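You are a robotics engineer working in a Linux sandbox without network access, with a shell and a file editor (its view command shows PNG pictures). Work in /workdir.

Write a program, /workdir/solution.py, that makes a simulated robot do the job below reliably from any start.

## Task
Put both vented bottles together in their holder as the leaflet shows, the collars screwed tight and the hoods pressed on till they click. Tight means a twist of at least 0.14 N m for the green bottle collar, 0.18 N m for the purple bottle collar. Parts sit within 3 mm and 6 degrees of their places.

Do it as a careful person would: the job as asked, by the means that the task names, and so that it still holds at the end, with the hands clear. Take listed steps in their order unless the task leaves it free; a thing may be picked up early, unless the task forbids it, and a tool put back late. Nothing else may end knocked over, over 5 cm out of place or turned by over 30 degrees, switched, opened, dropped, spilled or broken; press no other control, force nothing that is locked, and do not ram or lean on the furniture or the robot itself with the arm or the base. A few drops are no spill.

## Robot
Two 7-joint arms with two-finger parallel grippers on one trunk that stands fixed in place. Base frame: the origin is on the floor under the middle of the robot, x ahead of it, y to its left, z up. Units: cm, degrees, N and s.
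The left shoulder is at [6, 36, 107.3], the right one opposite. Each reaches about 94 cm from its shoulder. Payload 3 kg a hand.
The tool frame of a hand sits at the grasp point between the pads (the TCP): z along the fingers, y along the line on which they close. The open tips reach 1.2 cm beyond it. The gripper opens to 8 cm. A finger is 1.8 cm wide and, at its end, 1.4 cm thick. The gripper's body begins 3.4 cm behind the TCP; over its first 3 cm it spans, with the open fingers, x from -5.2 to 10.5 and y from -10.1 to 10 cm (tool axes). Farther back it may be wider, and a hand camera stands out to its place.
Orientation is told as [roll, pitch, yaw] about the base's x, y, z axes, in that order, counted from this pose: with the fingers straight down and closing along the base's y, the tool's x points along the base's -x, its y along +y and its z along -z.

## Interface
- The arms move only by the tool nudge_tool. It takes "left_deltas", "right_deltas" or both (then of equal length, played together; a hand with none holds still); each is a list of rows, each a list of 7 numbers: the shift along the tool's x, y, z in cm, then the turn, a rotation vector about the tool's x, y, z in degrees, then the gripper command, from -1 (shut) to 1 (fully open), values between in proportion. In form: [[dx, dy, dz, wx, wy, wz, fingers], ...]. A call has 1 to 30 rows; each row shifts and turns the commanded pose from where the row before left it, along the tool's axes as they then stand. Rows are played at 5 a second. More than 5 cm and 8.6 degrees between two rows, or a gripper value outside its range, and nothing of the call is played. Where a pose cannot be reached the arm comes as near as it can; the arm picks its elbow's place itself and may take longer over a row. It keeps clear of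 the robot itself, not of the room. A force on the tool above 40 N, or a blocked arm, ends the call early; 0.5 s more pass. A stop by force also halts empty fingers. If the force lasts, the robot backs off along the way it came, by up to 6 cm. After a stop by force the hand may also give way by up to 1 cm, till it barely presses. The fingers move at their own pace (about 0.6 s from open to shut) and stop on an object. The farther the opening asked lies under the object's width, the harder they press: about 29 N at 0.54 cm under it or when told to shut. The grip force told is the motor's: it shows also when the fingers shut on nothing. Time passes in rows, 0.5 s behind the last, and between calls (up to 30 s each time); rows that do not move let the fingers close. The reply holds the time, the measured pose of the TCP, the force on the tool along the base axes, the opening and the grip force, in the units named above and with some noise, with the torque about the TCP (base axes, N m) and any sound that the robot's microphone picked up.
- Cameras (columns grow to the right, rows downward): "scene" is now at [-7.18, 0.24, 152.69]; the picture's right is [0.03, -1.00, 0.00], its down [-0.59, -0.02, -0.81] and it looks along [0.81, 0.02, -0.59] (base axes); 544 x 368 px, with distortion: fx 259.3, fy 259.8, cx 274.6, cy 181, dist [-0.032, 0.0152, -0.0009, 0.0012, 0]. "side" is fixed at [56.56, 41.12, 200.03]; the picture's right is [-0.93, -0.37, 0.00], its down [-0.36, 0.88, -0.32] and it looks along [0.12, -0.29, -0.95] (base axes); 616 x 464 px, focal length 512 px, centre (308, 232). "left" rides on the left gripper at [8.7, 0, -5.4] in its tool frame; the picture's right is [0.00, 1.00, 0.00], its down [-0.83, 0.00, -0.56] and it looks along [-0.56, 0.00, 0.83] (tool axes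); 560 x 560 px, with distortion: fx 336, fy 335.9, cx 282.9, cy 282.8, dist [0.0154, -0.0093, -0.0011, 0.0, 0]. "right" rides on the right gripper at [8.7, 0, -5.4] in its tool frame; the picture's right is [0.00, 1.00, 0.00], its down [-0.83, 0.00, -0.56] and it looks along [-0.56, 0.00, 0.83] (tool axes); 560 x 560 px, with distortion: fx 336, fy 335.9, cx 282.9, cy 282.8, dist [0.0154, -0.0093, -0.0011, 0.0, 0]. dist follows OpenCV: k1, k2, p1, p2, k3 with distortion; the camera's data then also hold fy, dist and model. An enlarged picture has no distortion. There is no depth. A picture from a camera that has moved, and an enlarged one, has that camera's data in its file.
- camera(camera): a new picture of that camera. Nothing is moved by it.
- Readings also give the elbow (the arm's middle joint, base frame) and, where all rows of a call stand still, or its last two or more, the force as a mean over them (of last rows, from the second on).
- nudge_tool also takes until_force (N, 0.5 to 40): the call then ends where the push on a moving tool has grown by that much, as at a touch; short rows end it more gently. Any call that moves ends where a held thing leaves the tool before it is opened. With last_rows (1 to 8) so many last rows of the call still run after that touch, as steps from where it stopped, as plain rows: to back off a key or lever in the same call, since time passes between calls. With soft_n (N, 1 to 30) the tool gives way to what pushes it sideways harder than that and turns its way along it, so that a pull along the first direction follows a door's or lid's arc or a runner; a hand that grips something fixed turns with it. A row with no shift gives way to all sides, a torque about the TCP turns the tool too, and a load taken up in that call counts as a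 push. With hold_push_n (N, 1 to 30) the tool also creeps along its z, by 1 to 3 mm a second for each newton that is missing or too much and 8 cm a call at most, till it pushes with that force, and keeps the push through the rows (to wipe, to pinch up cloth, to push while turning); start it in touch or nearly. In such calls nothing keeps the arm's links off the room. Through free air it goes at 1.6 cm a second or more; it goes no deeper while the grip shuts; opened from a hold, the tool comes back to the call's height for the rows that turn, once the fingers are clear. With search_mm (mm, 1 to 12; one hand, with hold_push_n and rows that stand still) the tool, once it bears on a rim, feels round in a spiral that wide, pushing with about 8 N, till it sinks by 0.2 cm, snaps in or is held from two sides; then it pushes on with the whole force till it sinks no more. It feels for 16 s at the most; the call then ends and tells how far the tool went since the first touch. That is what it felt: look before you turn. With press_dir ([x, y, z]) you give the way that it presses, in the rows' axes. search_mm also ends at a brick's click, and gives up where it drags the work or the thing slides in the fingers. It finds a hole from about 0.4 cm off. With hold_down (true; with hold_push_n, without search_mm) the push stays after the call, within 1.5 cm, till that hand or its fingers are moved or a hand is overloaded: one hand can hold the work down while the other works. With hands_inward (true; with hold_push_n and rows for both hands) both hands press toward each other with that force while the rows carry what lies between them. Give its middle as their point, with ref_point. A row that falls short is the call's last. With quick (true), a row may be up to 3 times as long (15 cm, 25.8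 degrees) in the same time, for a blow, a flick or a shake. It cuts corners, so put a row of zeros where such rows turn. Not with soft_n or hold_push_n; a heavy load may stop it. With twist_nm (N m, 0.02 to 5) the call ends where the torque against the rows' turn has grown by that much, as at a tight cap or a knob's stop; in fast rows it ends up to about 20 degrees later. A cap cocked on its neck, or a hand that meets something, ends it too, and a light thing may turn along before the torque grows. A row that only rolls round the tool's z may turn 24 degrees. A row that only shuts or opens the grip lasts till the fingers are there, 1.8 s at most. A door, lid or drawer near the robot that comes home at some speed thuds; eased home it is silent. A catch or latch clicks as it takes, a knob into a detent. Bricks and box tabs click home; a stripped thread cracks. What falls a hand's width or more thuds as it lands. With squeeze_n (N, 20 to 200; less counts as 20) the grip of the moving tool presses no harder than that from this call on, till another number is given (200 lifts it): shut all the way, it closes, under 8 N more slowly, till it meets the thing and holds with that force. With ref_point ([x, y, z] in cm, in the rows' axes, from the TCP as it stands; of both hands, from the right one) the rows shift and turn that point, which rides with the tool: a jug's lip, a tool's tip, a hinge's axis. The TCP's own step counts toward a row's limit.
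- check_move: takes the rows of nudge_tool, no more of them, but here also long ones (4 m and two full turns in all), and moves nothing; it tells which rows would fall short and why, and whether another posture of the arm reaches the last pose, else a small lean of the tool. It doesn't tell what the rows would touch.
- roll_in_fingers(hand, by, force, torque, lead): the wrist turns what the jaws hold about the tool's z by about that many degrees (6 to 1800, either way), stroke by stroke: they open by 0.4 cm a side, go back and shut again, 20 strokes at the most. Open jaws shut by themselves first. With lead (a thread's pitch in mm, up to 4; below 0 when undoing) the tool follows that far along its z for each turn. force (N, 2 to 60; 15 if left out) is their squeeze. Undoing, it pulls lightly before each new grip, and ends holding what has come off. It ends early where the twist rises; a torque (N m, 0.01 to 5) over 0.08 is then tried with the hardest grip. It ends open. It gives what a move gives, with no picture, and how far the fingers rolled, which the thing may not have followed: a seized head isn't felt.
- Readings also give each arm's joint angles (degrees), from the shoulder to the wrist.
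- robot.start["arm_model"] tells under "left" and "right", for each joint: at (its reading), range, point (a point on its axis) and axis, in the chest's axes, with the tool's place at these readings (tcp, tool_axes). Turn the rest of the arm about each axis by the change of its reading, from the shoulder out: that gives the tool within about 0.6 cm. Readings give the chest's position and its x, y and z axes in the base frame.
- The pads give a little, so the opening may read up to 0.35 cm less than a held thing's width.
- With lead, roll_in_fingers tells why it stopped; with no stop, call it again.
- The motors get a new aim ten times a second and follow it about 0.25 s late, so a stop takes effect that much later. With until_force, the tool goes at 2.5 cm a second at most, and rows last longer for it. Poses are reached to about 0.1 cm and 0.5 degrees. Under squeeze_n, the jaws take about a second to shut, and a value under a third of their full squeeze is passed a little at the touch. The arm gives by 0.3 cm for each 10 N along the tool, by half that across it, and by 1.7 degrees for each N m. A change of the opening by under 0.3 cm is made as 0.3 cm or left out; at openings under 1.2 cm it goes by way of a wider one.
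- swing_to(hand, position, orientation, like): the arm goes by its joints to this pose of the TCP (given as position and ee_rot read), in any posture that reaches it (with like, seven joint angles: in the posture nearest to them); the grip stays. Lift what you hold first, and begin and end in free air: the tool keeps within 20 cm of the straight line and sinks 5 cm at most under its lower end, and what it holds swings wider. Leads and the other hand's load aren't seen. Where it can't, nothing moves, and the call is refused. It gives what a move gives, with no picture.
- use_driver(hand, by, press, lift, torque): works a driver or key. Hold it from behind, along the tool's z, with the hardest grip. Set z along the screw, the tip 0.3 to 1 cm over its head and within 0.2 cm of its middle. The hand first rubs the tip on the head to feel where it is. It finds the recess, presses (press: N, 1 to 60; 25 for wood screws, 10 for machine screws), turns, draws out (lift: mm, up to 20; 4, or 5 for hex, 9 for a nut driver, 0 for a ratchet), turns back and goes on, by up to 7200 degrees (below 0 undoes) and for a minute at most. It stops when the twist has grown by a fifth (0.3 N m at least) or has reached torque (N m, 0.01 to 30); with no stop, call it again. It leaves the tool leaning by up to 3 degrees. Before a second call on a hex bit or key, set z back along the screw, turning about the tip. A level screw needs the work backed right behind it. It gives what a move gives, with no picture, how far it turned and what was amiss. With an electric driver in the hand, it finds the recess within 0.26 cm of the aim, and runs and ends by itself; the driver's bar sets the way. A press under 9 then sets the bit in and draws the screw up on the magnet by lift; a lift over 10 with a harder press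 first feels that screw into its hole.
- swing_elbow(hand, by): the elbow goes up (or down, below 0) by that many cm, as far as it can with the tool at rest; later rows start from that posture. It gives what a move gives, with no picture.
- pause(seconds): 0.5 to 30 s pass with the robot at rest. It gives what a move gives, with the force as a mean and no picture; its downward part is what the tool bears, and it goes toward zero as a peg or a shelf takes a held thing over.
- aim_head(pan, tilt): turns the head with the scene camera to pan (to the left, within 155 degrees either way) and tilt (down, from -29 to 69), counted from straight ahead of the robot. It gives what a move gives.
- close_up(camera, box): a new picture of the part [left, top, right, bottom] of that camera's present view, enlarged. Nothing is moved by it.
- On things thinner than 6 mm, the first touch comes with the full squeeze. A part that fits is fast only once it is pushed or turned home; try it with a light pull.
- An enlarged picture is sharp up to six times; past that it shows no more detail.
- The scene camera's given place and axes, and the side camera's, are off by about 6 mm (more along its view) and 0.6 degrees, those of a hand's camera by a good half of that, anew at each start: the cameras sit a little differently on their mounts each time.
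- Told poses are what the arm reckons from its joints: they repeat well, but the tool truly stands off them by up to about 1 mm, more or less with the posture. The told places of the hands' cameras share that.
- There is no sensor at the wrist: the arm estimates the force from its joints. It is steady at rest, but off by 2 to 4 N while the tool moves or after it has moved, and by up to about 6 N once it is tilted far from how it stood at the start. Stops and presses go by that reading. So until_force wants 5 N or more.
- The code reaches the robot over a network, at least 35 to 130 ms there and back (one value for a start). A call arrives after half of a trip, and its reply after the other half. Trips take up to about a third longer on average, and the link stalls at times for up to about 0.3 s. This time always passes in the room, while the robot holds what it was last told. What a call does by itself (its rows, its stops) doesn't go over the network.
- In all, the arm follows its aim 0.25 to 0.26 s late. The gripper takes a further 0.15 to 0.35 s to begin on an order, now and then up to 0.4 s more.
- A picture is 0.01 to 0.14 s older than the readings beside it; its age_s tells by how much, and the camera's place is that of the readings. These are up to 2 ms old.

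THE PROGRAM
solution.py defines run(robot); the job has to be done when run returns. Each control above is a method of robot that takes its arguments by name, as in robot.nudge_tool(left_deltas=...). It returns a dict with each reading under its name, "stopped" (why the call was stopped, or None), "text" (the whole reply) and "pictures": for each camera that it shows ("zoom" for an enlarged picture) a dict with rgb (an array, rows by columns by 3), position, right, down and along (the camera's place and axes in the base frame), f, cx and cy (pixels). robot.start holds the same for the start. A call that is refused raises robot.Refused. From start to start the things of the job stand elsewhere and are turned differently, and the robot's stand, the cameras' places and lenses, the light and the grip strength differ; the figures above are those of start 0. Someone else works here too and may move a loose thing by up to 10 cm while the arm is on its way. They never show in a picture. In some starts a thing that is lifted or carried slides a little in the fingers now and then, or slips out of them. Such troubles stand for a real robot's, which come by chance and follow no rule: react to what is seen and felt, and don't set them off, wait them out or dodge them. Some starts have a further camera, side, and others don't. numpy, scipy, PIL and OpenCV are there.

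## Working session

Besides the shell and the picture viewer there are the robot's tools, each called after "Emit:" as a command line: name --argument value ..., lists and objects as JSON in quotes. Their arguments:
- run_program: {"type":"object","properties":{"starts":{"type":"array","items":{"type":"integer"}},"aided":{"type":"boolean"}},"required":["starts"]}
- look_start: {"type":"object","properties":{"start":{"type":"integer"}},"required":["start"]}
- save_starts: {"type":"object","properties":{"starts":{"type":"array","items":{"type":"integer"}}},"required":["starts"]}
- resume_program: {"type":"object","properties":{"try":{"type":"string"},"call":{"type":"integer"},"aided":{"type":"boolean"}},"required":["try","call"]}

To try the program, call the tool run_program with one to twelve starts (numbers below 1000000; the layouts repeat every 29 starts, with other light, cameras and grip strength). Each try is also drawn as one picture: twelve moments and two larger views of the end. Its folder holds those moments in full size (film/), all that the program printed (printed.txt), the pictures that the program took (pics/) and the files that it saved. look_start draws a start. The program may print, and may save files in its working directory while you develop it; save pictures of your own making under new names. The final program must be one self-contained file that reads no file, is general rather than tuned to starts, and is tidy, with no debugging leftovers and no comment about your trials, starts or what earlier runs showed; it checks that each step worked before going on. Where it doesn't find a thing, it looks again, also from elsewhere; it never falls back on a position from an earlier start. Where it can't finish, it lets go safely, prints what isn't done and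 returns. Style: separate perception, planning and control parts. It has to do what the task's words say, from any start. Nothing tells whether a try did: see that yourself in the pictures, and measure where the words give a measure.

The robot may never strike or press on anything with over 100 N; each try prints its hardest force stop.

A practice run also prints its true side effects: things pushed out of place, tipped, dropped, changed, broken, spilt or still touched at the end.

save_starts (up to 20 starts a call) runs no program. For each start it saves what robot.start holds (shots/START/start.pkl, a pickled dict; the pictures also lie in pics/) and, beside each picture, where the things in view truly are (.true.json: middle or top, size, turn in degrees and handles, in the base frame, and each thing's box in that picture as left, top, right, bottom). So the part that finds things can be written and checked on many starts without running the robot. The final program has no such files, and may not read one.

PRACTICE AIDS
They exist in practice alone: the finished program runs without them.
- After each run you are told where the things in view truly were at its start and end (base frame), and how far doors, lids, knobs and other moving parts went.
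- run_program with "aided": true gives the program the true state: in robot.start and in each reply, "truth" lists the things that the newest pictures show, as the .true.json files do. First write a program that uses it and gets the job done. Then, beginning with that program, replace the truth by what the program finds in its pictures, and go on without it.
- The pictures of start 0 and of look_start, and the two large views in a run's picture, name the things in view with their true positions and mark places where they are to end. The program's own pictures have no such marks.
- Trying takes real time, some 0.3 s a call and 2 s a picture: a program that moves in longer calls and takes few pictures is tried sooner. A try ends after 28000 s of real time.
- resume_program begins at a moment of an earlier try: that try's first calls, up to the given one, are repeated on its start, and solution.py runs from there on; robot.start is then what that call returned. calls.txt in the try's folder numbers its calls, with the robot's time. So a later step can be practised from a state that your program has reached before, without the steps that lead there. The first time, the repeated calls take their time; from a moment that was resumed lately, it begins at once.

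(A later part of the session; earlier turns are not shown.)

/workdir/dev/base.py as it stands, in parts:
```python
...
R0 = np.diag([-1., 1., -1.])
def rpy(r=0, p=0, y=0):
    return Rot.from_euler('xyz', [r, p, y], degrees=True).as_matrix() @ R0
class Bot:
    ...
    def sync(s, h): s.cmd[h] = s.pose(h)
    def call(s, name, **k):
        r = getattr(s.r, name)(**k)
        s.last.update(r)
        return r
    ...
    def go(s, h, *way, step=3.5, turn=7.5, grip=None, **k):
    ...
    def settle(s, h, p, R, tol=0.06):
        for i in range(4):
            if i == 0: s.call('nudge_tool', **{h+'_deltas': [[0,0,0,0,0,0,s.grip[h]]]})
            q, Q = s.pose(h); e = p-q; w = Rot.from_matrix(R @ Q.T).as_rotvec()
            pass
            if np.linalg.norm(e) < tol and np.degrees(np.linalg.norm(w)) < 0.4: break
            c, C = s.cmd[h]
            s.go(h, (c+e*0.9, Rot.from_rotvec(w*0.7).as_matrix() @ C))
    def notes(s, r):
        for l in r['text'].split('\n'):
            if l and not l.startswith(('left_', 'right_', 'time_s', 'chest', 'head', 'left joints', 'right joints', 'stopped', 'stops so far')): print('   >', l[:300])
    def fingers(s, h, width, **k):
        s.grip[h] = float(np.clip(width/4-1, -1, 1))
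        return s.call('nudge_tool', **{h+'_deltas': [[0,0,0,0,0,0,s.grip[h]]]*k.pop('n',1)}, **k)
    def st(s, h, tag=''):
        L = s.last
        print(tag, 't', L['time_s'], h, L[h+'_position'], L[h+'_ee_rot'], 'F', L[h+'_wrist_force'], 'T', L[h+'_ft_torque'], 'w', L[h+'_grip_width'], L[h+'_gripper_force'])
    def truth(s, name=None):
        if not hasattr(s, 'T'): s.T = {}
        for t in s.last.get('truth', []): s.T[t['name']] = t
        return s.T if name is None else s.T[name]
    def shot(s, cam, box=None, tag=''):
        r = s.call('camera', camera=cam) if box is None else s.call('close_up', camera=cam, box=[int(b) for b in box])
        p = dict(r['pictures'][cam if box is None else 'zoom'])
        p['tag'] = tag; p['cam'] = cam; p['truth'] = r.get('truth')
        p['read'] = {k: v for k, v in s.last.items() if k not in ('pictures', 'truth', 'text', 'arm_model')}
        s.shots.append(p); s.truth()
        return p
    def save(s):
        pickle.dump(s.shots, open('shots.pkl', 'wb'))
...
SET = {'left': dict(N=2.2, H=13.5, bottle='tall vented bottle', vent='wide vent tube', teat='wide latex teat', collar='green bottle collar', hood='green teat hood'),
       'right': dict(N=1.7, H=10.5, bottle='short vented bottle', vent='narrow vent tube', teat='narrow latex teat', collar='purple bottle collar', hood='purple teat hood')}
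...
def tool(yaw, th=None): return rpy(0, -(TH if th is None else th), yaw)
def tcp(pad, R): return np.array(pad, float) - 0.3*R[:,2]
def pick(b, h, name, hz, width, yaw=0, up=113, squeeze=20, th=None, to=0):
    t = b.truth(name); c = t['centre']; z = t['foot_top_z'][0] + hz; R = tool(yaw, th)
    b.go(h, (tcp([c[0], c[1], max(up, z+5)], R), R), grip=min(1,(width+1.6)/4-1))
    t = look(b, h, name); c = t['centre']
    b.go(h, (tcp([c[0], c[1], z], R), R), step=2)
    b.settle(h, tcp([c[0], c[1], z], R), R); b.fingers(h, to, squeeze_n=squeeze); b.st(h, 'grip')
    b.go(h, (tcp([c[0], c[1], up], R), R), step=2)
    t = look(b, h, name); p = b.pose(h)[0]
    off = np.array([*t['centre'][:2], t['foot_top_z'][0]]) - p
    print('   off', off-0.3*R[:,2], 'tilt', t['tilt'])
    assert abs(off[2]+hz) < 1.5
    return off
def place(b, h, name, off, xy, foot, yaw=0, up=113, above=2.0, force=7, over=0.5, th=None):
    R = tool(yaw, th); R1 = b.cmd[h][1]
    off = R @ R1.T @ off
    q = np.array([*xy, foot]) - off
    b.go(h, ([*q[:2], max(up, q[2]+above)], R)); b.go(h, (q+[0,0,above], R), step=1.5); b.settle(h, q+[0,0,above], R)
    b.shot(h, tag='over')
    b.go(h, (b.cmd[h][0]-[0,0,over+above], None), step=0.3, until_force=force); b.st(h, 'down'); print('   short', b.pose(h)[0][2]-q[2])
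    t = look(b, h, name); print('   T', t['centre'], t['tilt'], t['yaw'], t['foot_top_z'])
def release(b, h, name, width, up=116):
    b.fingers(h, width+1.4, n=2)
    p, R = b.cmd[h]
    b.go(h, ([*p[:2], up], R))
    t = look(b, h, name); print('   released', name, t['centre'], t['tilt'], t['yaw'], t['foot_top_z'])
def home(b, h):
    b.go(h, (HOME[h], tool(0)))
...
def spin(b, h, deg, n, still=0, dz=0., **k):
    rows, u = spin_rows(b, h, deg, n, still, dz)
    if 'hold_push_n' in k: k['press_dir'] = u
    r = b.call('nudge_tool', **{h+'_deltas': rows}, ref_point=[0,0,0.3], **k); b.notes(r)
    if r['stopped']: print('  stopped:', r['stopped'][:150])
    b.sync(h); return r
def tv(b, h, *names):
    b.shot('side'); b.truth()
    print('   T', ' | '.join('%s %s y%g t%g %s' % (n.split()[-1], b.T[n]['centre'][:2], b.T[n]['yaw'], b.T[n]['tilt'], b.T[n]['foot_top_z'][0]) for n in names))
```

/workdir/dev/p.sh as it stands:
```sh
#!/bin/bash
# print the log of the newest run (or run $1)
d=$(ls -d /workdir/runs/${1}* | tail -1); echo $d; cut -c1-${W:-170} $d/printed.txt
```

Emit:
resume_program --try "010_start1" --call 208 --aided true

```text
start 1: the program ran to its end; ended at 345 s after 54 calls; force stops 0; side effects: feed tall collar is still touched; picture: runs/011_start1/film.png
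truly, at the start (base frame, cm): twin bottle holder middle [76.9, 2.7, 92.8], turned -85.0 degrees; tall vented bottle middle [74.9, 33.2, 98.1], turned -90.0 degrees; wide vent tube middle [75.3, 41.2, 98.1], turned -180.0 degrees; wide latex teat middle [67.4, 25.2, 93.4], turned -180.0 degrees; short vented bottle middle [77.0, -22.8, 96.6], turned -79.0 degrees; narrow vent tube middle [79.1, -30.5, 96.6], turned -169.0 degrees; narrow latex teat middle [68.1, -16.4, 93.4], turned -169.0 degrees; green bottle collar middle [74.9, 24.7, 92.5], turned -180.0 degrees; green teat hood middle [66.9, 33.2, 93.6], turned -180.0 degrees; purple bottle collar middle [75.4, -14.4, 92.5], turned -169.0 degrees; purple teat hood middle [69.2, -24.4, 93.6], turned -169.0 degrees; short bottle rack middle [73.0, -23.1, 94.7], turned -79.0 degrees; tall bottle rack middle [70.9, 32.7, 96.2], turned -90.0 degrees
truly, at the end (base frame, cm): twin bottle holder middle [77.0, 2.6, 92.8], turned -85.0 degrees; tall vented bottle middle [76.6, 7.8, 98.5], turned 101.0 degrees; wide vent tube middle [76.6, 7.9, 101.0], turned 13.0 degrees; wide latex teat middle [76.6, 7.9, 107.5], turned 52.0 degrees; short vented bottle middle [77.4, -2.5, 97.0], turned -54.0 degrees; narrow vent tube middle [77.4, -2.5, 99.5], turned -121.0 degrees; narrow latex teat middle [77.5, -2.6, 104.5], turned -164.0 degrees; green bottle collar middle [76.6, 7.8, 105.2], turned 135.0 degrees; green teat hood middle [66.8, 33.7, 93.6], turned 180.0 degrees; purple bottle collar middle [75.4, -14.4, 92.5], turned -169.0 degrees; purple teat hood middle [69.2, -24.4, 93.6], turned -169.0 degrees; puree pot middle [93.0, 5.0, 93.5], turned -90.0 degrees; short bottle rack middle [73.0, -23.1, 94.7], turned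 -79.0 degrees; tall bottle rack middle [70.8, 33.1, 96.2], turned -91.0 degrees; bottle leaflet middle [90.8, 35.8, 104.3], turned -91.0 degrees; water jug middle [105.0, -5.0, 97.0], turned 0.0 degrees
n row 6 (left hand): the torque grew by the amount asked; the commanded pose is now the measured one
  tw 0.1 yaw 11.8 F [0.6, 1.4, 0.5] T [-0.06, 0.26, 0.09] rel 41 bottle 136 holder -85 z 104.1
  tw 0.2 yaw -12.5 F [0.2, 1.3, 1.3] T [-0.12, 0.13, -0.04] rel 41 bottle 136 holder -85 z 104.1
  tw 0.3 yaw -36.2 F [1.1, 0.3, 1.6] T [0.06, 0.33, 0.0] rel 41 bottle 136 holder -85 z 104.1
push 10 yaw 19.9 F [-0.7, 2.0, 11.8] T [0.04, 0.38, -0.16] rel 42 bottle 136 holder -85 z 104.1
  stopped: stopped in row 2 (left hand): the torque grew by the amount asked; the commanded pose is now the measured one
  tw 0.1 yaw 19.5 F [1.8, 1.1, -0.7] T [-0.04, 0.56, -0.21] rel 41 bottle 136 holder -85 z 104.1
  stopped: stopped in row 3 (left hand): the torque grew by the amount asked; the commanded pose is now the measured one
  tw 0.2 yaw 17.1 F [1.6, 2.4, 1.5] T [-0.14, 0.46, 0.06] rel 42 bottle 133 holder -85 z 104.1
  tw 0.3 yaw -6.6 F [-0.4, 3.0, 10.5] T [-0.15, 0.15, -0.02] rel 39 bottle 112 holder -85 z 104.1
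push 20 yaw 20.3 F [-1.5, 3.3, 17.6] T [-0.14, 0.33, 0.1] rel 40 bottle 111 holder -85 z 104.1
  stopped: stopped in row 2 (left hand): the torque grew by the amount asked; the commanded pose is now the measured one
  tw 0.1 yaw 19.4 F [1.0, 1.0, 1.0] T [-0.01, 0.32, 0.02] rel 39 bottle 111 holder -85 z 104.1
  stopped: stopped in row 3 (left hand): the torque grew by the amount asked; the commanded pose is now the measured one
  tw 0.2 yaw 18.6 F [1.6, 1.7, 0.5] T [-0.1, 0.29, 0.04] rel 39 bottle 111 holder -85 z 104.1
  stopped: stopped in row 7 (left hand): the torque grew by the amount asked; the commanded pose is now the measured one
  tw 0.3 yaw 9.1 F [-1.8, 1.4, 1.6] T [-0.08, 0.06, -0.08] rel 34 bottle 107 holder -85 z 104.1
push 30 yaw 19.9 F [-2.8, 1.6, 28.4] T [0.07, 0.44, 0.02] rel 34 bottle 108 holder -85 z 104.1
  stopped: stopped in row 2 (left hand): the torque grew by the amount asked; the commanded pose is now the measured one
  tw 0.1 yaw 19.5 F [0.3, 0.5, 2.8] T [0.05, 0.35, -0.08] rel 34 bottle 108 holder -85 z 104.1
  stopped: stopped in row 3 (left hand): the torque grew by the amount asked; the commanded pose is now the measured one
  tw 0.2 yaw 17.2 F [1.0, 1.4, 0.6] T [-0.12, 0.3, -0.05] rel 34 bottle 106 holder -85 z 104.1
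  stopped: stopped in row 4 (left hand): the torque grew by the amount asked; the commanded pose is now the measured one
  tw 0.3 yaw 12.1 F [1.3, 0.5, 1.0] T [0.1, 0.32, -0.12] rel 34 bottle 101 holder -85 z 104.1
```

```bash
cd /workdir; dev/p.sh | head -8
```

```text
/workdir/runs/011_start1
  stopped: stopped in row 6 (left hand): the torque grew by the amount asked; the commanded pose is now the measured one
  tw 0.1 yaw 11.8 F [0.6, 1.4, 0.5] T [-0.06, 0.26, 0.09] rel 41 bottle 136 holder -85 z 104.1
  tw 0.2 yaw -12.5 F [0.2, 1.3, 1.3] T [-0.12, 0.13, -0.04] rel 41 bottle 136 holder -85 z 104.1
  tw 0.3 yaw -36.2 F [1.1, 0.3, 1.6] T [0.06, 0.33, 0.0] rel 41 bottle 136 holder -85 z 104.1
push 10 yaw 19.9 F [-0.7, 2.0, 11.8] T [0.04, 0.38, -0.16] rel 42 bottle 136 holder -85 z 104.1
  stopped: stopped in row 2 (left hand): the torque grew by the amount asked; the commanded pose is now the measured one
  tw 0.1 yaw 19.5 F [1.8, 1.1, -0.7] T [-0.04, 0.56, -0.21] rel 41 bottle 136 holder -85 z 104.1
```

```bash
cd /workdir; cat > dev/e8.py <<'EOF'
def run(robot):
    b = Bot(robot); b.shot('side'); T = b.truth()
    h = 'left'; S = SET[h]; N = S['N']; top = 91.8+S['H']
    def rel():
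        b.shot('side'); c, o = b.T[S['collar']], b.T[S['bottle']]
        return 'rel %g bottle %g holder %g z %g' % ((c['yaw']-o['yaw']+180) % 360-180, o['yaw'], b.T['twin bottle holder']['yaw'], c['foot_top_z'][0])
    b.fingers(h, 6.4, n=2)
    p, R = b.cmd[h]; b.go(h, (p+[0,0,1.5], R))
    for push in (0, 5, 10, 15, 20, 25, 30):
        b.fingers(h, 6.4, n=2)
        t = b.T[S['collar']]; R = tool(30, 0); P = np.array([*t['centre'][:2], 106.25])
        b.go(h, (P+[0,0,0.8], R), (P, R)); b.settle(h, P, R)
        k = {}
        if push:
            b.fingers(h, 0, squeeze_n=60); k = dict(hold_push_n=push)
            spin(b, h, 0, 8, **k)
        spin(b, h, 30, 15, **k)
        log = []
        for tw in [0.8, 0.7, 0.6,0.55,0.5,0.45,0.4,0.35,0.3,0.26,0.22,0.18,0.15,0.12,0.1,0.08][(12-int(push*0.4)):]:
            r = spin(b, h, 8, 8, twist_nm=tw, **k)
            log.append((tw, b.last[h+'_ft_torque'][2], round(b.last[h+'_wrist_force'][2])))
            if r['stopped']: break
        print(push, log, rel())
    b.save()
EOF
cat dev/base.py dev/e8.py > solution.py
```

```text
(no output)
```

Emit:
resume_program --try "010_start1" --call 208 --aided true

```text
start 1: the program ran to its end; ended at 447 s after 85 calls; force stops 0; side effects: feed tall collar is still touched; picture: runs/012_start1/film.png
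truly, at the start (base frame, cm): twin bottle holder middle [76.9, 2.7, 92.8], turned -85.0 degrees; tall vented bottle middle [74.9, 33.2, 98.1], turned -90.0 degrees; wide vent tube middle [75.3, 41.2, 98.1], turned -180.0 degrees; wide latex teat middle [67.4, 25.2, 93.4], turned -180.0 degrees; short vented bottle middle [77.0, -22.8, 96.6], turned -79.0 degrees; narrow vent tube middle [79.1, -30.5, 96.6], turned -169.0 degrees; narrow latex teat middle [68.1, -16.4, 93.4], turned -169.0 degrees; green bottle collar middle [74.9, 24.7, 92.5], turned -180.0 degrees; green teat hood middle [66.9, 33.2, 93.6], turned -180.0 degrees; purple bottle collar middle [75.4, -14.4, 92.5], turned -169.0 degrees; purple teat hood middle [69.2, -24.4, 93.6], turned -169.0 degrees; short bottle rack middle [73.0, -23.1, 94.7], turned -79.0 degrees; tall bottle rack middle [70.9, 32.7, 96.2], turned -90.0 degrees
truly, at the end (base frame, cm): twin bottle holder middle [77.0, 2.5, 92.8], turned -87.0 degrees; tall vented bottle middle [76.9, 7.8, 98.5], turned -150.0 degrees; wide vent tube middle [76.9, 7.7, 101.0], turned 120.0 degrees; wide latex teat middle [76.9, 7.7, 107.5], turned 160.0 degrees; short vented bottle middle [77.3, -2.6, 97.0], turned -56.0 degrees; narrow vent tube middle [77.3, -2.6, 99.5], turned -123.0 degrees; narrow latex teat middle [77.3, -2.7, 104.5], turned -166.0 degrees; green bottle collar middle [76.9, 7.8, 105.2], turned -127.0 degrees; green teat hood middle [66.8, 33.7, 93.6], turned 180.0 degrees; purple bottle collar middle [75.4, -14.4, 92.5], turned -169.0 degrees; purple teat hood middle [69.2, -24.4, 93.6], turned -169.0 degrees; puree pot middle [93.0, 5.0, 93.5], turned -90.0 degrees; short bottle rack middle [73.0, -23.1, 94.7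], turned -79.0 degrees; tall bottle rack middle [70.8, 33.1, 96.2], turned -91.0 degrees; bottle leaflet middle [90.8, 35.8, 104.3], turned -91.0 degrees; water jug middle [105.0, -5.0, 97.0], turned 0.0 degrees
0 [(0.15, 0.07, 1), (0.12, -0.01, 1), (0.1, 0.0, 0), (0.08, -0.14, 0)] rel 41 bottle 136 holder -85 z 104.1
  stopped: stopped in row 3 (left hand): the torque grew by the amount asked; the commanded pose is now the measured one
5 [(0.22, 0.05, 2)] rel 37 bottle 108 holder -85 z 104.1
  stopped: stopped in row 3 (left hand): the torque grew by the amount asked; the commanded pose is now the measured one
10 [(0.3, -0.03, 11), (0.26, 0.05, 2)] rel 35 bottle 72 holder -85 z 104.1
  stopped: stopped in row 3 (left hand): the torque grew by the amount asked; the commanded pose is now the measured one
15 [(0.4, 0.03, 12), (0.35, 0.01, 16), (0.3, 0.05, 2)] rel 35 bottle 26 holder -85 z 104.1
  stopped: stopped in row 2 (left hand): the torque grew by the amount asked; the commanded pose is now the measured one
20 [(0.5, 0.06, 22), (0.45, -0.03, 16), (0.4, 0.03, 17), (0.35, 0.15, 16), (0.3, -0.05, 23), (0.26, -0.03, 2)] rel 32 bottle -37 holder -86 z 104.1
  stopped: stopped in row 3 (left hand): the torque grew by the amount asked; the commanded pose is now the measured one
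25 [(0.6, 0.2, 30), (0.55, 0.15, 23), (0.5, -0.05, 26), (0.45, 0.09, 3)] rel 31 bottle -89 holder -86 z 104.1
  stopped: stopped in row 3 (left hand): the torque grew by the amount asked; the commanded pose is now the measured one
30 [(0.8, 0.19, 25), (0.7, 0.12, 30), (0.6, 0.25, 26), (0.55, 0.3, 34), (0.5, 0.03, 34), (0.45, 0.05, 31), (0.4, 0.01, 4)] rel 23 bottle -150 holder -87 z 104.1
```

```bash
cd /workdir; tail -1 runs/012_start1/calls.txt; sed -i 's/(width+1.6)\/4-1/(width+1.1)\/4-1/' dev/base.py; cat > dev/e9.py <<'EOF'
def run(robot):
    b = Bot(robot); b.shot('side'); T = b.truth()
    h = 'left'; release(b, h, SET[h]['collar'], 5.4); home(b, h)
    h = 'right'; S = SET[h]; N = S['N']; top = 91.8+S['H']
    def rel():
        b.shot('side'); c, o = b.T[S['collar']], b.T[S['bottle']]
        return 'rel %g bottle %g holder %g z %g tilt %g' % ((c['yaw']-o['yaw']+180) % 360-180, o['yaw'], b.T['twin bottle holder']['yaw'], c['foot_top_z'][0], c['tilt'])
    off = pick(b, h, S['collar'], 1.7, 2*N+1, yaw=26, up=112, squeeze=60)
    place(b, h, S['collar'], off, b.T[S['teat']]['centre'][:2], top-0.7, 85, up=111, above=4, over=0.6)
    print(rel())
    def regrip(grip=True):
        b.fingers(h, 5.2, n=2)
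        t = b.T[S['collar']]; R = tool(85); P = tcp([*t['centre'][:2], t['foot_top_z'][0]+1.8], R)
        b.go(h, (P, R)); b.settle(h, P, R)
        if grip: b.fingers(h, 0, squeeze_n=60)
    for k in range(14):
        if k: regrip()
        spin(b, h, 55, 11, hold_push_n=7); print(b.last[h+'_wrist_force'], b.last[h+'_ft_torque'], rel())
    for push in (0, 10, 20, 28):
        regrip(push > 0); k = {}
        if push:
            k = dict(hold_push_n=push); spin(b, h, 0, 8, **k)
        spin(b, h, 15, 8, **k)
        log = []
        for tw in [0.7, 0.6,0.5,0.45,0.4,0.35,0.3,0.25,0.2,0.15,0.1][{0:4,10:3,20:1,28:0}[push]:][:7]:
            r = spin(b, h, 6, 6, twist_nm=tw, **k)
            log.append((tw, b.last[h+'_ft_torque'][2], round(b.last[h+'_wrist_force'][2])))
            if r['stopped']: break
        print(push, log, rel())
    release(b, h, S['collar'], 4.4); home(b, h)
    b.save()
EOF
cat dev/base.py dev/e9.py > solution.py
```

```text
293 447.3 s camera
```

Emit:
resume_program --try "012_start1" --call 293 --aided true

```text
start 1: the program crashed; ended at 450 s after 3 calls; force stops 0; side effects: none; picture: runs/013_start1/film.png
truly, at the start (base frame, cm): twin bottle holder middle [76.9, 2.7, 92.8], turned -85.0 degrees; tall vented bottle middle [74.9, 33.2, 98.1], turned -90.0 degrees; wide vent tube middle [75.3, 41.2, 98.1], turned -180.0 degrees; wide latex teat middle [67.4, 25.2, 93.4], turned -180.0 degrees; short vented bottle middle [77.0, -22.8, 96.6], turned -79.0 degrees; narrow vent tube middle [79.1, -30.5, 96.6], turned -169.0 degrees; narrow latex teat middle [68.1, -16.4, 93.4], turned -169.0 degrees; green bottle collar middle [74.9, 24.7, 92.5], turned -180.0 degrees; green teat hood middle [66.9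, 33.2, 93.6], turned -180.0 degrees; purple bottle collar middle [75.4, -14.4, 92.5], turned -169.0 degrees; purple teat hood middle [69.2, -24.4, 93.6], turned -169.0 degrees; short bottle rack middle [73.0, -23.1, 94.7], turned -79.0 degrees; tall bottle rack middle [70.9, 32.7, 96.2], turned -90.0 degrees
truly, at the end (base frame, cm): twin bottle holder middle [77.0, 2.5, 92.8], turned -87.0 degrees; tall vented bottle middle [76.9, 7.8, 98.5], turned -150.0 degrees; wide vent tube middle [76.9, 7.7, 101.0], turned 120.0 degrees; wide latex teat middle [76.9, 7.7, 107.5], turned 160.0 degrees; short vented bottle middle [77.3, -2.6, 97.0], turned -56.0 degrees; narrow vent tube middle [77.3, -2.6, 99.5], turned -123.0 degrees; narrow latex teat middle [77.3, -2.7, 104.5], turned -166.0 degrees; green bottle collar middle [76.9, 7.8, 105.2], turned -127.0 degrees; green teat hood middle [66.8, 33.7, 93.6], turned 180.0 degrees; purple bottle collar middle [75.4, -14.4, 92.5], turned -169.0 degrees; purple teat hood middle [69.2, -24.4, 93.6], turned -169.0 degrees; puree pot middle [93.0, 5.0, 93.5], turned -90.0 degrees; short bottle rack middle [73.0, -23.1, 94.7], turned -79.0 degrees; bottle leaflet middle [90.8, 35.8, 104.3], turned -91.0 degrees; tall bottle rack middle [70.8, 33.1, 96.2], turned -91.0 degrees; water jug middle [105.0, -5.0, 97.0], turned 0.0 degrees
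   > left hand out of reach, approached as far as the arm can: row 3 (row 3: the arm is stretched; short by 3.2 cm and 0.0 degrees)
Traceback (most recent call last):
  File "solution.py", line 146, in run
    h = 'left'; release(b, h, SET[h]['collar'], 5.4); home(b, h)
                ~~~~~~~^^^^^^^^^^^^^^^^^^^^^^^^^^^^^
  File "solution.py", line 128, in release
    b.go(h, ([*p[:2], up], R))
    ~~~~^^^^^^^^^^^^^^^^^^^^^^
  File "solution.py", line 47, in go
    if 'out of reach' in r['text']: s.save(); raise RuntimeError('reach')
                                              ^^^^^^^^^^^^^^^^^^^^^^^^^^^
RuntimeError: reach
```

```bash
cd /workdir; dev/p.sh | head -14;  tail -1 $(ls -d runs/* | tail -1)/calls.txt
```

```text
/workdir/runs/013_start1
   > left hand out of reach, approached as far as the arm can: row 3 (row 3: the arm is stretched; short by 3.2 cm and 0.0 degrees)
Traceback (most recent call last):
  File "solution.py", line 146, in run
    h = 'left'; release(b, h, SET[h]['collar'], 5.4); home(b, h)
                ~~~~~~~^^^^^^^^^^^^^^^^^^^^^^^^^^^^^
  File "solution.py", line 128, in release
    b.go(h, ([*p[:2], up], R))
    ~~~~^^^^^^^^^^^^^^^^^^^^^^
  File "solution.py", line 47, in go
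296 450.0 s nudge_tool
```

```bash
cd /workdir; sed -i "s/h = 'left'; release(b, h, SET\[h\]\['collar'\], 5.4); home(b, h)/home(b, 'left')/" dev/e9.py; cat dev/base.py dev/e9.py > solution.py
```

```text
(no output)
```

Emit:
resume_program --try "013_start1" --call 296 --aided true

```text
start 1: the program ran to its end; ended at 728 s after 194 calls; force stops 0; side effects: none; picture: runs/014_start1/film.png
truly, at the start (base frame, cm): twin bottle holder middle [76.9, 2.7, 92.8], turned -85.0 degrees; tall vented bottle middle [74.9, 33.2, 98.1], turned -90.0 degrees; wide vent tube middle [75.3, 41.2, 98.1], turned -180.0 degrees; wide latex teat middle [67.4, 25.2, 93.4], turned -180.0 degrees; short vented bottle middle [77.0, -22.8, 96.6], turned -79.0 degrees; narrow vent tube middle [79.1, -30.5, 96.6], turned -169.0 degrees; narrow latex teat middle [68.1, -16.4, 93.4], turned -169.0 degrees; green bottle collar middle [74.9, 24.7, 92.5], turned -180.0 degrees; green teat hood middle [66.9, 33.2, 93.6], turned -180.0 degrees; purple bottle collar middle [75.4, -14.4, 92.5], turned -169.0 degrees; purple teat hood middle [69.2, -24.4, 93.6], turned -169.0 degrees; short bottle rack middle [73.0, -23.1, 94.7], turned -79.0 degrees; tall bottle rack middle [70.9, 32.7, 96.2], turned -90.0 degrees
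truly, at the end (base frame, cm): twin bottle holder middle [77.3, 2.5, 92.8], turned -88.0 degrees; tall vented bottle middle [77.2, 7.8, 98.5], turned -150.0 degrees; wide vent tube middle [77.2, 7.8, 101.0], turned 120.0 degrees; wide latex teat middle [77.2, 7.7, 107.5], turned 159.0 degrees; short vented bottle middle [77.6, -2.6, 97.0], turned 4.0 degrees; narrow vent tube middle [77.5, -2.5, 99.5], turned -64.0 degrees; narrow latex teat middle [77.6, -2.5, 104.5], turned -109.0 degrees; green bottle collar middle [77.2, 7.8, 105.2], turned -127.0 degrees; green teat hood middle [66.8, 33.7, 93.6], turned 180.0 degrees; purple bottle collar middle [77.6, -2.6, 102.2], turned 70.0 degrees; purple teat hood middle [69.2, -24.4, 93.6], turned -169.0 degrees; tall bottle rack middle [70.8, 33.1, 96.2], turned -91.0 degrees; short bottle rack middle [73.0, -23.1, 94.7], turned -79.0 degrees; bottle leaflet middle [90.8, 35.8, 104.3], turned -91.0 degrees; dark coffee pod middle [91.0, -34.0, 92.3], turned -90.0 degrees; mild coffee pod middle [91.0, -39.5, 92.3], turned -90.0 degrees
as asked; the commanded pose now 
down t 471.3 right [77.23, -2.81, 103.73] [0.1, -24.9, 85.1] F [0.0, 1.1, 1.3] T [-0.19, 0.21, -0.24] w 4.26 34.3
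   short -0.0899999999999892
   T [77.3, -2.7, 102.7] 0 -107.0 [101.6, 103.8]
rel -51 bottle -56 holder -87 z 101.6 tilt 0
[0.9, 1.2, 7.5] [-0.13, 0.32, -0.12] rel -102 bottle -60 holder -87 z 101.5 tilt 0
[0.0, 2.7, 5.6] [-0.13, 0.31, -0.06] rel -151 bottle -66 holder -87 z 101.5 tilt 0
[-0.4, 0.7, 5.0] [-0.1, 0.26, -0.18] rel 155 bottle -67 holder -87 z 101.4 tilt 0
[1.6, 1.3, 5.0] [-0.22, 0.14, -0.2] rel 102 bottle -69 holder -87 z 101.4 tilt 0
[0.0, 1.5, 4.4] [-0.36, 0.06, -0.28] rel 48 bottle -70 holder -87 z 101.4 tilt 0
[0.7, -0.7, 3.8] [-0.02, 0.28, -0.23] rel -5 bottle -72 holder -87 z 101.3 tilt 0
[-0.6, 0.8, 4.1] [-0.25, 0.05, -0.1] rel -58 bottle -74 holder -87 z 101.3 tilt 0
[0.9, -0.5, 6.3] [-0.23, 0.14, -0.23] rel -112 bottle -75 holder -87 z 101.2 tilt 0
[1.7, 0.5, 5.8] [0.13, 0.26, -0.2] rel -165 bottle -77 holder -87 z 101.2 tilt 0
[-0.1, -1.3, 6.7] [-0.21, 0.15, -0.14] rel 141 bottle -78 holder -87 z 101.1 tilt 0
[2.0, -0.3, 7.1] [-0.04, 0.42, -0.11] rel 90 bottle -82 holder -87 z 101.1 tilt 0
[-0.9, 2.4, 8.4] [-0.05, 0.43, -0.14] rel 80 bottle -127 holder -87 z 101.1 tilt 1
[-1.6, -1.6, 5.7] [0.15, 0.43, -0.04] rel 79 bottle 179 holder -87 z 101.1 tilt 0
[1.5, -0.8, 5.3] [-0.07, 0.32, -0.08] rel 79 bottle 124 holder -87 z 101.1 tilt 0
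0 [(0.4, -0.18, 0), (0.35, -0.03, 0), (0.3, -0.21, -1), (0.25, -0.28, 0), (0.2, -0.22, -1), (0.15, -0.25, -2), (0.1, -0.16, -1)] rel 79 bottle 124 holder -87 z 101.1 tilt 0
  stopped: stopped in row 2 (right hand): the torque grew by the amount asked; the commanded pose is now the measured one
10 [(0.45, -0.15, 7), (0.4, -0.14, 9), (0.35, -0.36, 8), (0.3, -0.3, 15), (0.25, -0.29, 1)] rel 78 bottle 89 holder -87 z 101.1 tilt 0
  stopped: stopped in row 5 (right hand): the torque grew by the amount asked; the commanded pose is now the measured one
20 [(0.6, -0.32, 16), (0.5, -0.12, 18), (0.45, -0.25, 20), (0.4, -0.24, 21), (0.35, -0.17, 15), (0.3, -0.28, 2)] rel 71 bottle 47 holder -87 z 101.1 tilt 0
  stopped: stopped in row 4 (right hand): the torque grew by the amount asked; the commanded pose is now the measured one
28 [(0.7, -0.11, 30), (0.6, -0.08, 26), (0.5, 0.16, 29), (0.45, -0.04, 30), (0.4, -0.09, 24), (0.35, -0.21, 26), (0.3, -0.08, 3)] rel 66 bottle 4 holder -88 z 101.1 tilt 0
   released purple bottle collar [77.6, -2.6, 102.2] 0 70.0 [101.1, 103.3]
```

```bash
cd /workdir; dev/p.sh | head -12;  tail -1 $(ls -d runs/* | tail -1)/calls.txt
```

```text
/workdir/runs/014_start1
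grip t 459.9 right [75.28, -14.45, 93.38] [0.3, -25.1, 26.0] F [1.4, 0.3, -0.5] T [-0.23, 0.4, -0.05] w 4.26 35.1
   off [ 0.04 -0.05 -1.95] tilt 0
  stopped: stopped in row 16 (right hand): the force on the tool changed by as much as was asked; the commanded pose now 
down t 471.3 right [77.23, -2.81, 103.73] [0.1, -24.9, 85.1] F [0.0, 1.1, 1.3] T [-0.19, 0.21, -0.24] w 4.26 34.3
   short -0.0899999999999892
   T [77.3, -2.7, 102.7] 0 -107.0 [101.6, 103.8]
rel -51 bottle -56 holder -87 z 101.6 tilt 0
[0.9, 1.2, 7.5] [-0.13, 0.32, -0.12] rel -102 bottle -60 holder -87 z 101.5 tilt 0
[0.0, 2.7, 5.6] [-0.13, 0.31, -0.06] rel -151 bottle -66 holder -87 z 101.5 tilt 0
[-0.4, 0.7, 5.0] [-0.1, 0.26, -0.18] rel 155 bottle -67 holder -87 z 101.4 tilt 0
[1.6, 1.3, 5.0] [-0.22, 0.14, -0.2] rel 102 bottle -69 holder -87 z 101.4 tilt 0
490 728.0 s nudge_tool
```

```bash
cd /workdir; cat > dev/e10.py <<'EOF'
def run(robot):
    b = Bot(robot); b.shot('side'); T = b.truth()
    h = 'right'; S = SET[h]; N = S['N']; top = 91.8+S['H']
    def rel():
        b.shot('side'); c, o = b.T[S['collar']], b.T[S['bottle']]
        return 'rel %g bottle %g holder %g z %g tilt %g' % ((c['yaw']-o['yaw']+180) % 360-180, o['yaw'], b.T['twin bottle holder']['yaw'], c['foot_top_z'][0], c['tilt'])
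    def regrip(grip=True):
        b.fingers(h, 5.2, n=2)
        t = b.T[S['collar']]; R = tool(85); P = tcp([*t['centre'][:2], t['foot_top_z'][0]+1.8], R)
        b.go(h, (P, R)); b.settle(h, P, R)
        if grip: b.fingers(h, 0, squeeze_n=60)
    t = b.T[S['collar']]; R = tool(85); b.go(h, (tcp([*t['centre'][:2], 112], R), R))
    for push in (0, 15, 30):
        regrip(push > 0)
        if push:
            spin(b, h, 0, 10, hold_push_n=push)
        spin(b, h, 9, 6)
        log = []
        for tw in [0.5,0.45,0.4,0.36,0.32,0.28,0.24,0.2,0.16,0.12,0.08,0.05][{0:7,15:3,30:0}[push]:][:9]:
            b.call('pause', seconds=1.0); base = b.last[h+'_ft_torque'][2]; F = b.last[h+'_wrist_force'][2]
            r = spin(b, h, 5, 4, twist_nm=tw)
            log.append((tw, base, round(F), b.last[h+'_ft_torque'][2]))
            if r['stopped']: break
        print(push, log, rel())
    release(b, h, S['collar'], 4.4); home(b, h)
    for h in ('right', 'left'):
        S = SET[h]; N = S['N']; top = 91.8+S['H']
        off = pick(b, h, S['hood'], 1.65, 2*N+1, yaw=0, up=113, squeeze=20)
        place(b, h, S['hood'], off, b.T[S['collar']]['centre'][:2], top+0.4, {'left':-25,'right':60}[h], up=113, above=3, over=0.6, force=6)
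        for F in (10, 16, 22, 28):
            spin(b, h, 0, 6, hold_push_n=F); b.st(h, 'push'); tv(b, h, S['hood'], S['collar'])
        release(b, h, S['hood'], 2*N+1); home(b, h)
    b.save()
EOF
cat dev/base.py dev/e10.py > solution.py
```

```text
(no output)
```

Emit:
resume_program --try "014_start1" --call 490 --aided true

```text
start 1: the program ran to its end; ended at 899 s after 127 calls; force stops 0; side effects: none; picture: runs/015_start1/film.png
truly, at the start (base frame, cm): twin bottle holder middle [76.9, 2.7, 92.8], turned -85.0 degrees; tall vented bottle middle [74.9, 33.2, 98.1], turned -90.0 degrees; wide vent tube middle [75.3, 41.2, 98.1], turned -180.0 degrees; wide latex teat middle [67.4, 25.2, 93.4], turned -180.0 degrees; short vented bottle middle [77.0, -22.8, 96.6], turned -79.0 degrees; narrow vent tube middle [79.1, -30.5, 96.6], turned -169.0 degrees; narrow latex teat middle [68.1, -16.4, 93.4], turned -169.0 degrees; green bottle collar middle [74.9, 24.7, 92.5], turned -180.0 degrees; green teat hood middle [66.9, 33.2, 93.6], turned -180.0 degrees; purple bottle collar middle [75.4, -14.4, 92.5], turned -169.0 degrees; purple teat hood middle [69.2, -24.4, 93.6], turned -169.0 degrees; short bottle rack middle [73.0, -23.1, 94.7], turned -79.0 degrees; tall bottle rack middle [70.9, 32.7, 96.2], turned -90.0 degrees
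truly, at the end (base frame, cm): twin bottle holder middle [77.2, 2.5, 92.8], turned -89.0 degrees; tall vented bottle middle [77.2, 7.8, 98.5], turned -152.0 degrees; wide vent tube middle [77.2, 7.7, 101.0], turned 119.0 degrees; short vented bottle middle [77.3, -2.6, 97.0], turned -46.0 degrees; narrow vent tube middle [77.3, -2.6, 99.5], turned -114.0 degrees; green bottle collar middle [77.2, 7.8, 105.2], turned -128.0 degrees; green teat hood middle [77.2, 7.8, 108.0], turned 154.0 degrees; purple bottle collar middle [77.3, -2.6, 102.2], turned -24.0 degrees; purple teat hood middle [77.3, -2.6, 105.0], turned -109.0 degrees; tall bottle rack middle [70.8, 33.1, 96.2], turned -91.0 degrees; short bottle rack middle [73.0, -23.2, 94.7], turned -79.0 degrees; bottle leaflet middle [90.8, 35.8, 104.3], turned -91.0 degrees; dark coffee pod middle [91.0, -34.0, 92.3], turned -90.0 degrees; mild coffee pod middle [91.0, -39.5, 92.3], turned -90.0 degrees; coffee bean dish middle [94.0, -18.0, 93.3], turned -90.0 degrees; decaf coffee pod middle [91.0, -45.0, 92.3], turned -90.0 degrees
23, -0.28] w 4.29 18.6
   off [-0.05 -0.05 -1.65] tilt 1
  stopped: stopped in row 12 (right hand): the force on the tool changed by as much as was asked; the commanded pose now 
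down t 853.4 right [77.07, -2.7, 104.8] [0.1, -25.2, 59.8] F [0.4, -0.2, -0.2] T [0.04, 0.2, -0.05] w 4.29 18.0
   short 0.1799999999999926
   T [77.1, -2.6, 105.1] 0 -109.0 [102.8, 107.4]
push t 855.4 right [77.06, -2.7, 104.75] [-0.1, -25.6, 59.8] F [-0.2, -0.1, 12.5] T [-0.03, 0.3, -0.24] w 4.29 17.9
   T hood [77.1, -2.6] y-109 t0 102.8 | collar [77.1, -2.6] y-24 t0 101.1
   > heard: snap
push t 857.3 right [77.02, -2.69, 104.66] [-0.2, -25.7, 59.9] F [-0.7, 2.1, 16.4] T [-0.12, 0.21, -0.19] w 4.29 18.0
   T hood [77.1, -2.6] y-109 t0 102.7 | collar [77.1, -2.6] y-24 t0 101.1
push t 859.2 right [77.07, -2.66, 104.65] [-0.3, -26.0, 59.9] F [-2.5, 1.1, 21.3] T [-0.04, 0.29, -0.27] w 4.29 18.3
   T hood [77.1, -2.6] y-109 t0 102.7 | collar [77.1, -2.6] y-24 t0 101.1
push t 861.2 right [77.08, -2.68, 104.42] [-0.6, -26.2, 60.0] F [-1.9, 1.0, 27.6] T [-0.13, 0.22, -0.16] w 4.31 19.1
   T hood [77.1, -2.6] y-109 t0 102.7 | collar [77.2, -2.6] y-24 t0 101.1
   released purple teat hood [77.3, -2.6, 105.0] 0 -109.0 [102.7, 107.2]
grip t 875.3 left [66.66, 33.72, 93.29] [0.1, -25.0, 0.0] F [-0.1, 2.2, 1.9] T [-0.19, 0.3, 0.09] w 5.36 17.1
   off [ 0.   -0.06 -1.62] tilt 0
  stopped: stopped in row 12 (left hand): the force on the tool changed by as much as was asked; the commanded pose now l
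down t 885.5 left [77.16, 7.91, 107.77] [0.0, -24.9, -25.1] F [-0.6, 1.4, 3.1] T [-0.06, 0.18, -0.02] w 5.36 17.6
   short 0.1799999999999926
   T [77.3, 7.8, 108.1] 0 154.0 [105.8, 110.4]
push t 887.4 left [77.12, 7.9, 107.73] [0.0, -25.2, -25.2] F [-0.8, 1.2, 9.3] T [0.0, 0.23, 0.02] w 5.36 17.7
   T hood [77.2, 7.8] y154 t0 105.8 | collar [77.2, 7.8] y-129 t0 104.1
push t 889.4 left [77.11, 7.88, 107.72] [0.1, -25.5, -25.2] F [0.7, 2.7, 13.5] T [0.02, 0.55, -0.11] w 5.36 17.6
   T hood [77.2, 7.8] y154 t0 105.8 | collar [77.2, 7.8] y-128 t0 104.1
   > heard: snap
push t 891.3 left [77.11, 7.86, 107.63] [0.1, -25.8, -25.2] F [0.1, 2.3, 22.0] T [-0.09, 0.52, -0.11] w 5.36 17.4
   T hood [77.2, 7.8] y154 t0 105.7 | collar [77.2, 7.8] y-128 t0 104.1
push t 893.3 left [77.1, 7.89, 107.21] [0.0, -26.0, -25.2] F [0.2, 2.3, 25.8] T [-0.27, 0.34, -0.06] w 5.4 18.9
   T hood [77.2, 7.8] y154 t0 105.7 | collar [77.2, 7.8] y-128 t0 104.1
   released green teat hood [77.2, 7.8, 108.0] 0 154.0 [105.7, 110.2]
```

```bash
cd /workdir; W=330 dev/p.sh | head -22;  tail -1 $(ls -d runs/* | tail -1)/calls.txt
```

```text
/workdir/runs/015_start1
  stopped: stopped in row 4 (right hand): the torque grew by the amount asked; the commanded pose is now the measured one
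0 [(0.2, -0.11, 1, -0.13), (0.16, -0.13, 0, -0.22), (0.12, -0.21, 0, -0.22), (0.08, -0.23, 0, -0.23), (0.05, -0.22, 0, -0.12)] rel 21 bottle 41 holder -87 z 101.1 tilt 0
  stopped: stopped in row 4 (right hand): the torque grew by the amount asked; the commanded pose is now the measured one
15 [(0.36, -0.14, 9, -0.11), (0.32, -0.13, 13, -0.06), (0.28, -0.15, 10, -0.26), (0.24, -0.18, 14, -0.04), (0.2, -0.27, 10, -0.2), (0.16, -0.18, 9, -0.12)] rel 21 bottle 4 holder -87 z 101.1 tilt 1
30 [(0.5, -0.19, 17, -0.17), (0.45, -0.23, 19, -0.14), (0.4, -0.22, 18, -0.22), (0.36, -0.26, 22, -0.16), (0.32, 0.01, 25, -0.36), (0.28, -0.29, 19, -0.41), (0.24, -0.3, 16, -0.08), (0.2, -0.07, 14, -0.36), (0.16, -0.28, 14, -0.28)] rel 22 bottle -46 holder -89 z 101 tilt 3
   released purple bottle collar [77.1, -2.6, 102.2] 0 -24.0 [101.1, 103.3]
grip t 839.1 right [69.08, -24.39, 93.39] [-0.1, -25.1, -0.2] F [-0.1, 1.5, -0.2] T [0.0, 0.23, -0.28] w 4.29 18.6
   off [-0.05 -0.05 -1.65] tilt 1
  stopped: stopped in row 12 (right hand): the force on the tool changed by as much as was asked; the commanded pose now 
down t 853.4 right [77.07, -2.7, 104.8] [0.1, -25.2, 59.8] F [0.4, -0.2, -0.2] T [0.04, 0.2, -0.05] w 4.29 18.0
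   short 0.1799999999999926
   T [77.1, -2.6, 105.1] 0 -109.0 [102.8, 107.4]
push t 855.4 right [77.06, -2.7, 104.75] [-0.1, -25.6, 59.8] F [-0.2, -0.1, 12.5] T [-0.03, 0.3, -0.24] w 4.29 17.9
   T hood [77.1, -2.6] y-109 t0 102.8 | collar [77.1, -2.6] y-24 t0 101.1
   > heard: snap
push t 857.3 right [77.02, -2.69, 104.66] [-0.2, -25.7, 59.9] F [-0.7, 2.1, 16.4] T [-0.12, 0.21, -0.19] w 4.29 18.0
   T hood [77.1, -2.6] y-109 t0 102.7 | collar [77.1, -2.6] y-24 t0 101.1
push t 859.2 right [77.07, -2.66, 104.65] [-0.3, -26.0, 59.9] F [-2.5, 1.1, 21.3] T [-0.04, 0.29, -0.27] w 4.29 18.3
   T hood [77.1, -2.6] y-109 t0 102.7 | collar [77.1, -2.6] y-24 t0 101.1
push t 861.2 right [77.08, -2.68, 104.42] [-0.6, -26.2, 60.0] F [-1.9, 1.0, 27.6] T [-0.13, 0.22, -0.16] w 4.31 19.1
   T hood [77.1, -2.6] y-109 t0 102.7 | collar [77.2, -2.6] y-24 t0 101.1
617 899.1 s nudge_tool
```

```bash
cd /workdir; cat > dev/e11.py <<'EOF'
def run(robot):
    b = Bot(robot); b.shot('side'); T = b.truth()
    h = 'left'; S = SET[h]; N = S['N']; top = 91.8+S['H']
    def rel():
        b.shot('side'); c, o = b.T[S['collar']], b.T[S['bottle']]
        return 'rel %g bottle %g holder %g z %g tilt %g' % ((c['yaw']-o['yaw']+180) % 360-180, o['yaw'], b.T['twin bottle holder']['yaw'], c['foot_top_z'][0], c['tilt'])
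    def tz(n=6):
        v = []
        for i in range(n): b.call('pause', seconds=0.5); v.append(b.last[h+'_ft_torque'][2])
        return round(float(np.mean(v)), 3)
    print(rel())
    b.fingers(h, 6.4, n=2)
    p, R = b.cmd[h]; b.go(h, (p+[0,0,1.5], R))
    c = b.T[S['collar']]['centre']; R = tool(0, 0); P = np.array([*c[:2], 106.3])
    b.go(h, (P+[0,0,0.8], R), (P, R))
    Q = rpy(0, -78, 5) @ Rot.from_euler('z', 180, degrees=True).as_matrix()
    G = np.array([*c[:2], 96.6]); pre = G - 11*Q[:,2]
    r = b.call('swing_to', hand='right', position=[52., -15., 106.], orientation=[float(v) for v in Rot.from_matrix(Q @ R0).as_euler('xyz', degrees=True)]); b.notes(r); b.sync('right')
    b.go('right', ([58, -5, 102], Q), (pre, Q), grip=1); b.go('right', (G, Q), step=1); b.settle('right', G, Q)
    b.fingers('right', 0, squeeze_n=200); b.st('right')
    c = b.truth(S['collar'])['centre']; print(rel())
    R = tool(-5, 0); b.go(h, (P, R)); b.settle(h, P, R)
    spin(b, h, 4, 4); a = tz(); spin(b, h, 4, 4); print('free', a, tz())
    b.fingers(h, 0, squeeze_n=200); print('gripped', tz(), rel())
    out = []
    for i in range(16):
        r = b.call('nudge_tool', left_deltas=[[0,0,0,0,0,1,-1]]*4); b.notes(r)
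        print(b.last['left_ee_rot'][2], b.last['left_ft_torque'][2], tz(3), b.last['right_ft_torque'][2], rel())
    b.save()
EOF
cat dev/base.py dev/e11.py > solution.py
```

```text
(no output)
```

Emit:
resume_program --try "010_start1" --call 208 --aided true

```text
start 1: the program ran to its end; ended at 413 s after 118 calls; force stops 0; side effects: feed tall is still touched; feed tall collar is still touched; picture: runs/016_start1/film.png
truly, at the start (base frame, cm): twin bottle holder middle [76.9, 2.7, 92.8], turned -85.0 degrees; tall vented bottle middle [74.9, 33.2, 98.1], turned -90.0 degrees; wide vent tube middle [75.3, 41.2, 98.1], turned -180.0 degrees; wide latex teat middle [67.4, 25.2, 93.4], turned -180.0 degrees; short vented bottle middle [77.0, -22.8, 96.6], turned -79.0 degrees; narrow vent tube middle [79.1, -30.5, 96.6], turned -169.0 degrees; narrow latex teat middle [68.1, -16.4, 93.4], turned -169.0 degrees; green bottle collar middle [74.9, 24.7, 92.5], turned -180.0 degrees; green teat hood middle [66.9, 33.2, 93.6], turned -180.0 degrees; purple bottle collar middle [75.4, -14.4, 92.5], turned -169.0 degrees; purple teat hood middle [69.2, -24.4, 93.6], turned -169.0 degrees; short bottle rack middle [73.0, -23.1, 94.7], turned -79.0 degrees; tall bottle rack middle [70.9, 32.7, 96.2], turned -90.0 degrees
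truly, at the end (base frame, cm): twin bottle holder middle [76.8, 3.0, 92.8], turned -84.0 degrees; tall vented bottle middle [76.2, 8.3, 98.6], turned 130.0 degrees; wide vent tube middle [76.2, 8.3, 101.1], turned 41.0 degrees; wide latex teat middle [76.2, 8.4, 107.6], turned 81.0 degrees; short vented bottle middle [77.3, -2.1, 97.0], turned -53.0 degrees; narrow vent tube middle [77.3, -2.1, 99.5], turned -120.0 degrees; narrow latex teat middle [77.4, -2.2, 104.5], turned -163.0 degrees; green bottle collar middle [76.2, 8.4, 105.3], turned 170.0 degrees; green teat hood middle [66.8, 33.7, 93.6], turned 180.0 degrees; purple bottle collar middle [75.4, -14.4, 92.5], turned -169.0 degrees; purple teat hood middle [69.2, -24.4, 93.6], turned -169.0 degrees; puree pot middle [93.0, 5.0, 93.5], turned -90.0 degrees; tall bottle rack middle [70.8, 33.1, 96.2], turned -91.0 degrees; bottle leaflet middle [90.8, 35.8, 104.3], turned -91.0 degrees; coffee bean dish middle [94.0, -18.0, 93.3], turned -90.0 degrees; short bottle rack middle [73.0, -23.1, 94.7], turned -79.0 degrees
rel 41 bottle 136 holder -85 z 104.1 tilt 0
 t 305.4 right [76.62, 7.74, 96.58] [-0.4, 78.1, -175.5] F [-0.8, 1.1, -0.5] T [-0.25, 0.25, -0.6] w 5.24 35.0
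rel 41 bottle 136 holder -85 z 104.1 tilt 0
free -0.065 -0.075
gripped -0.178 rel 42 bottle 136 holder -85 z 104.1 tilt 0
-15.8 0.63 0.433 -1.45 rel 42 bottle 134 holder -85 z 104.1 tilt 0
-19.8 0.66 0.65 -1.31 rel 41 bottle 132 holder -85 z 104.1 tilt 0
-23.2 0.99 0.78 -1.27 rel 41 bottle 130 holder -85 z 104.1 tilt 0
-27.4 0.72 0.533 -1.15 rel 41 bottle 130 holder -85 z 104.1 tilt 0
-31.6 0.59 0.337 -1.25 rel 41 bottle 130 holder -85 z 104.1 tilt 0
-36.0 0.4 0.157 -0.96 rel 41 bottle 130 holder -85 z 104.1 tilt 0
-40.4 0.0 -0.017 -0.52 rel 40 bottle 131 holder -85 z 104.1 tilt 0
-43.6 0.47 0.303 -0.91 rel 41 bottle 130 holder -85 z 104.1 tilt 0
-47.4 0.76 0.577 -1.28 rel 41 bottle 129 holder -85 z 104.1 tilt 1
-51.3 0.79 0.533 -0.84 rel 41 bottle 129 holder -85 z 104.1 tilt 1
-55.6 0.81 0.387 -1.01 rel 41 bottle 129 holder -85 z 104.1 tilt 0
-59.5 0.77 0.567 -1.04 rel 40 bottle 130 holder -85 z 104.2 tilt 0
-63.8 0.62 0.477 -0.95 rel 40 bottle 130 holder -85 z 104.2 tilt 0
-67.3 1.03 0.737 -1.31 rel 40 bottle 129 holder -85 z 104.2 tilt 0
-71.0 1.19 0.967 -1.55 rel 40 bottle 129 holder -85 z 104.2 tilt 0
-76.2 0.57 0.497 -1.16 rel 40 bottle 130 holder -84 z 104.2 tilt 1
```

```bash
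cd /workdir; ls runs/016_start1/film
```

```text
00_287s.png
01_303s.png
02_303s.png
03_320s.png
04_337s.png
05_337s.png
06_356s.png
07_356s.png
08_375s.png
09_396s.png
10_396s.png
11_413s.png
```

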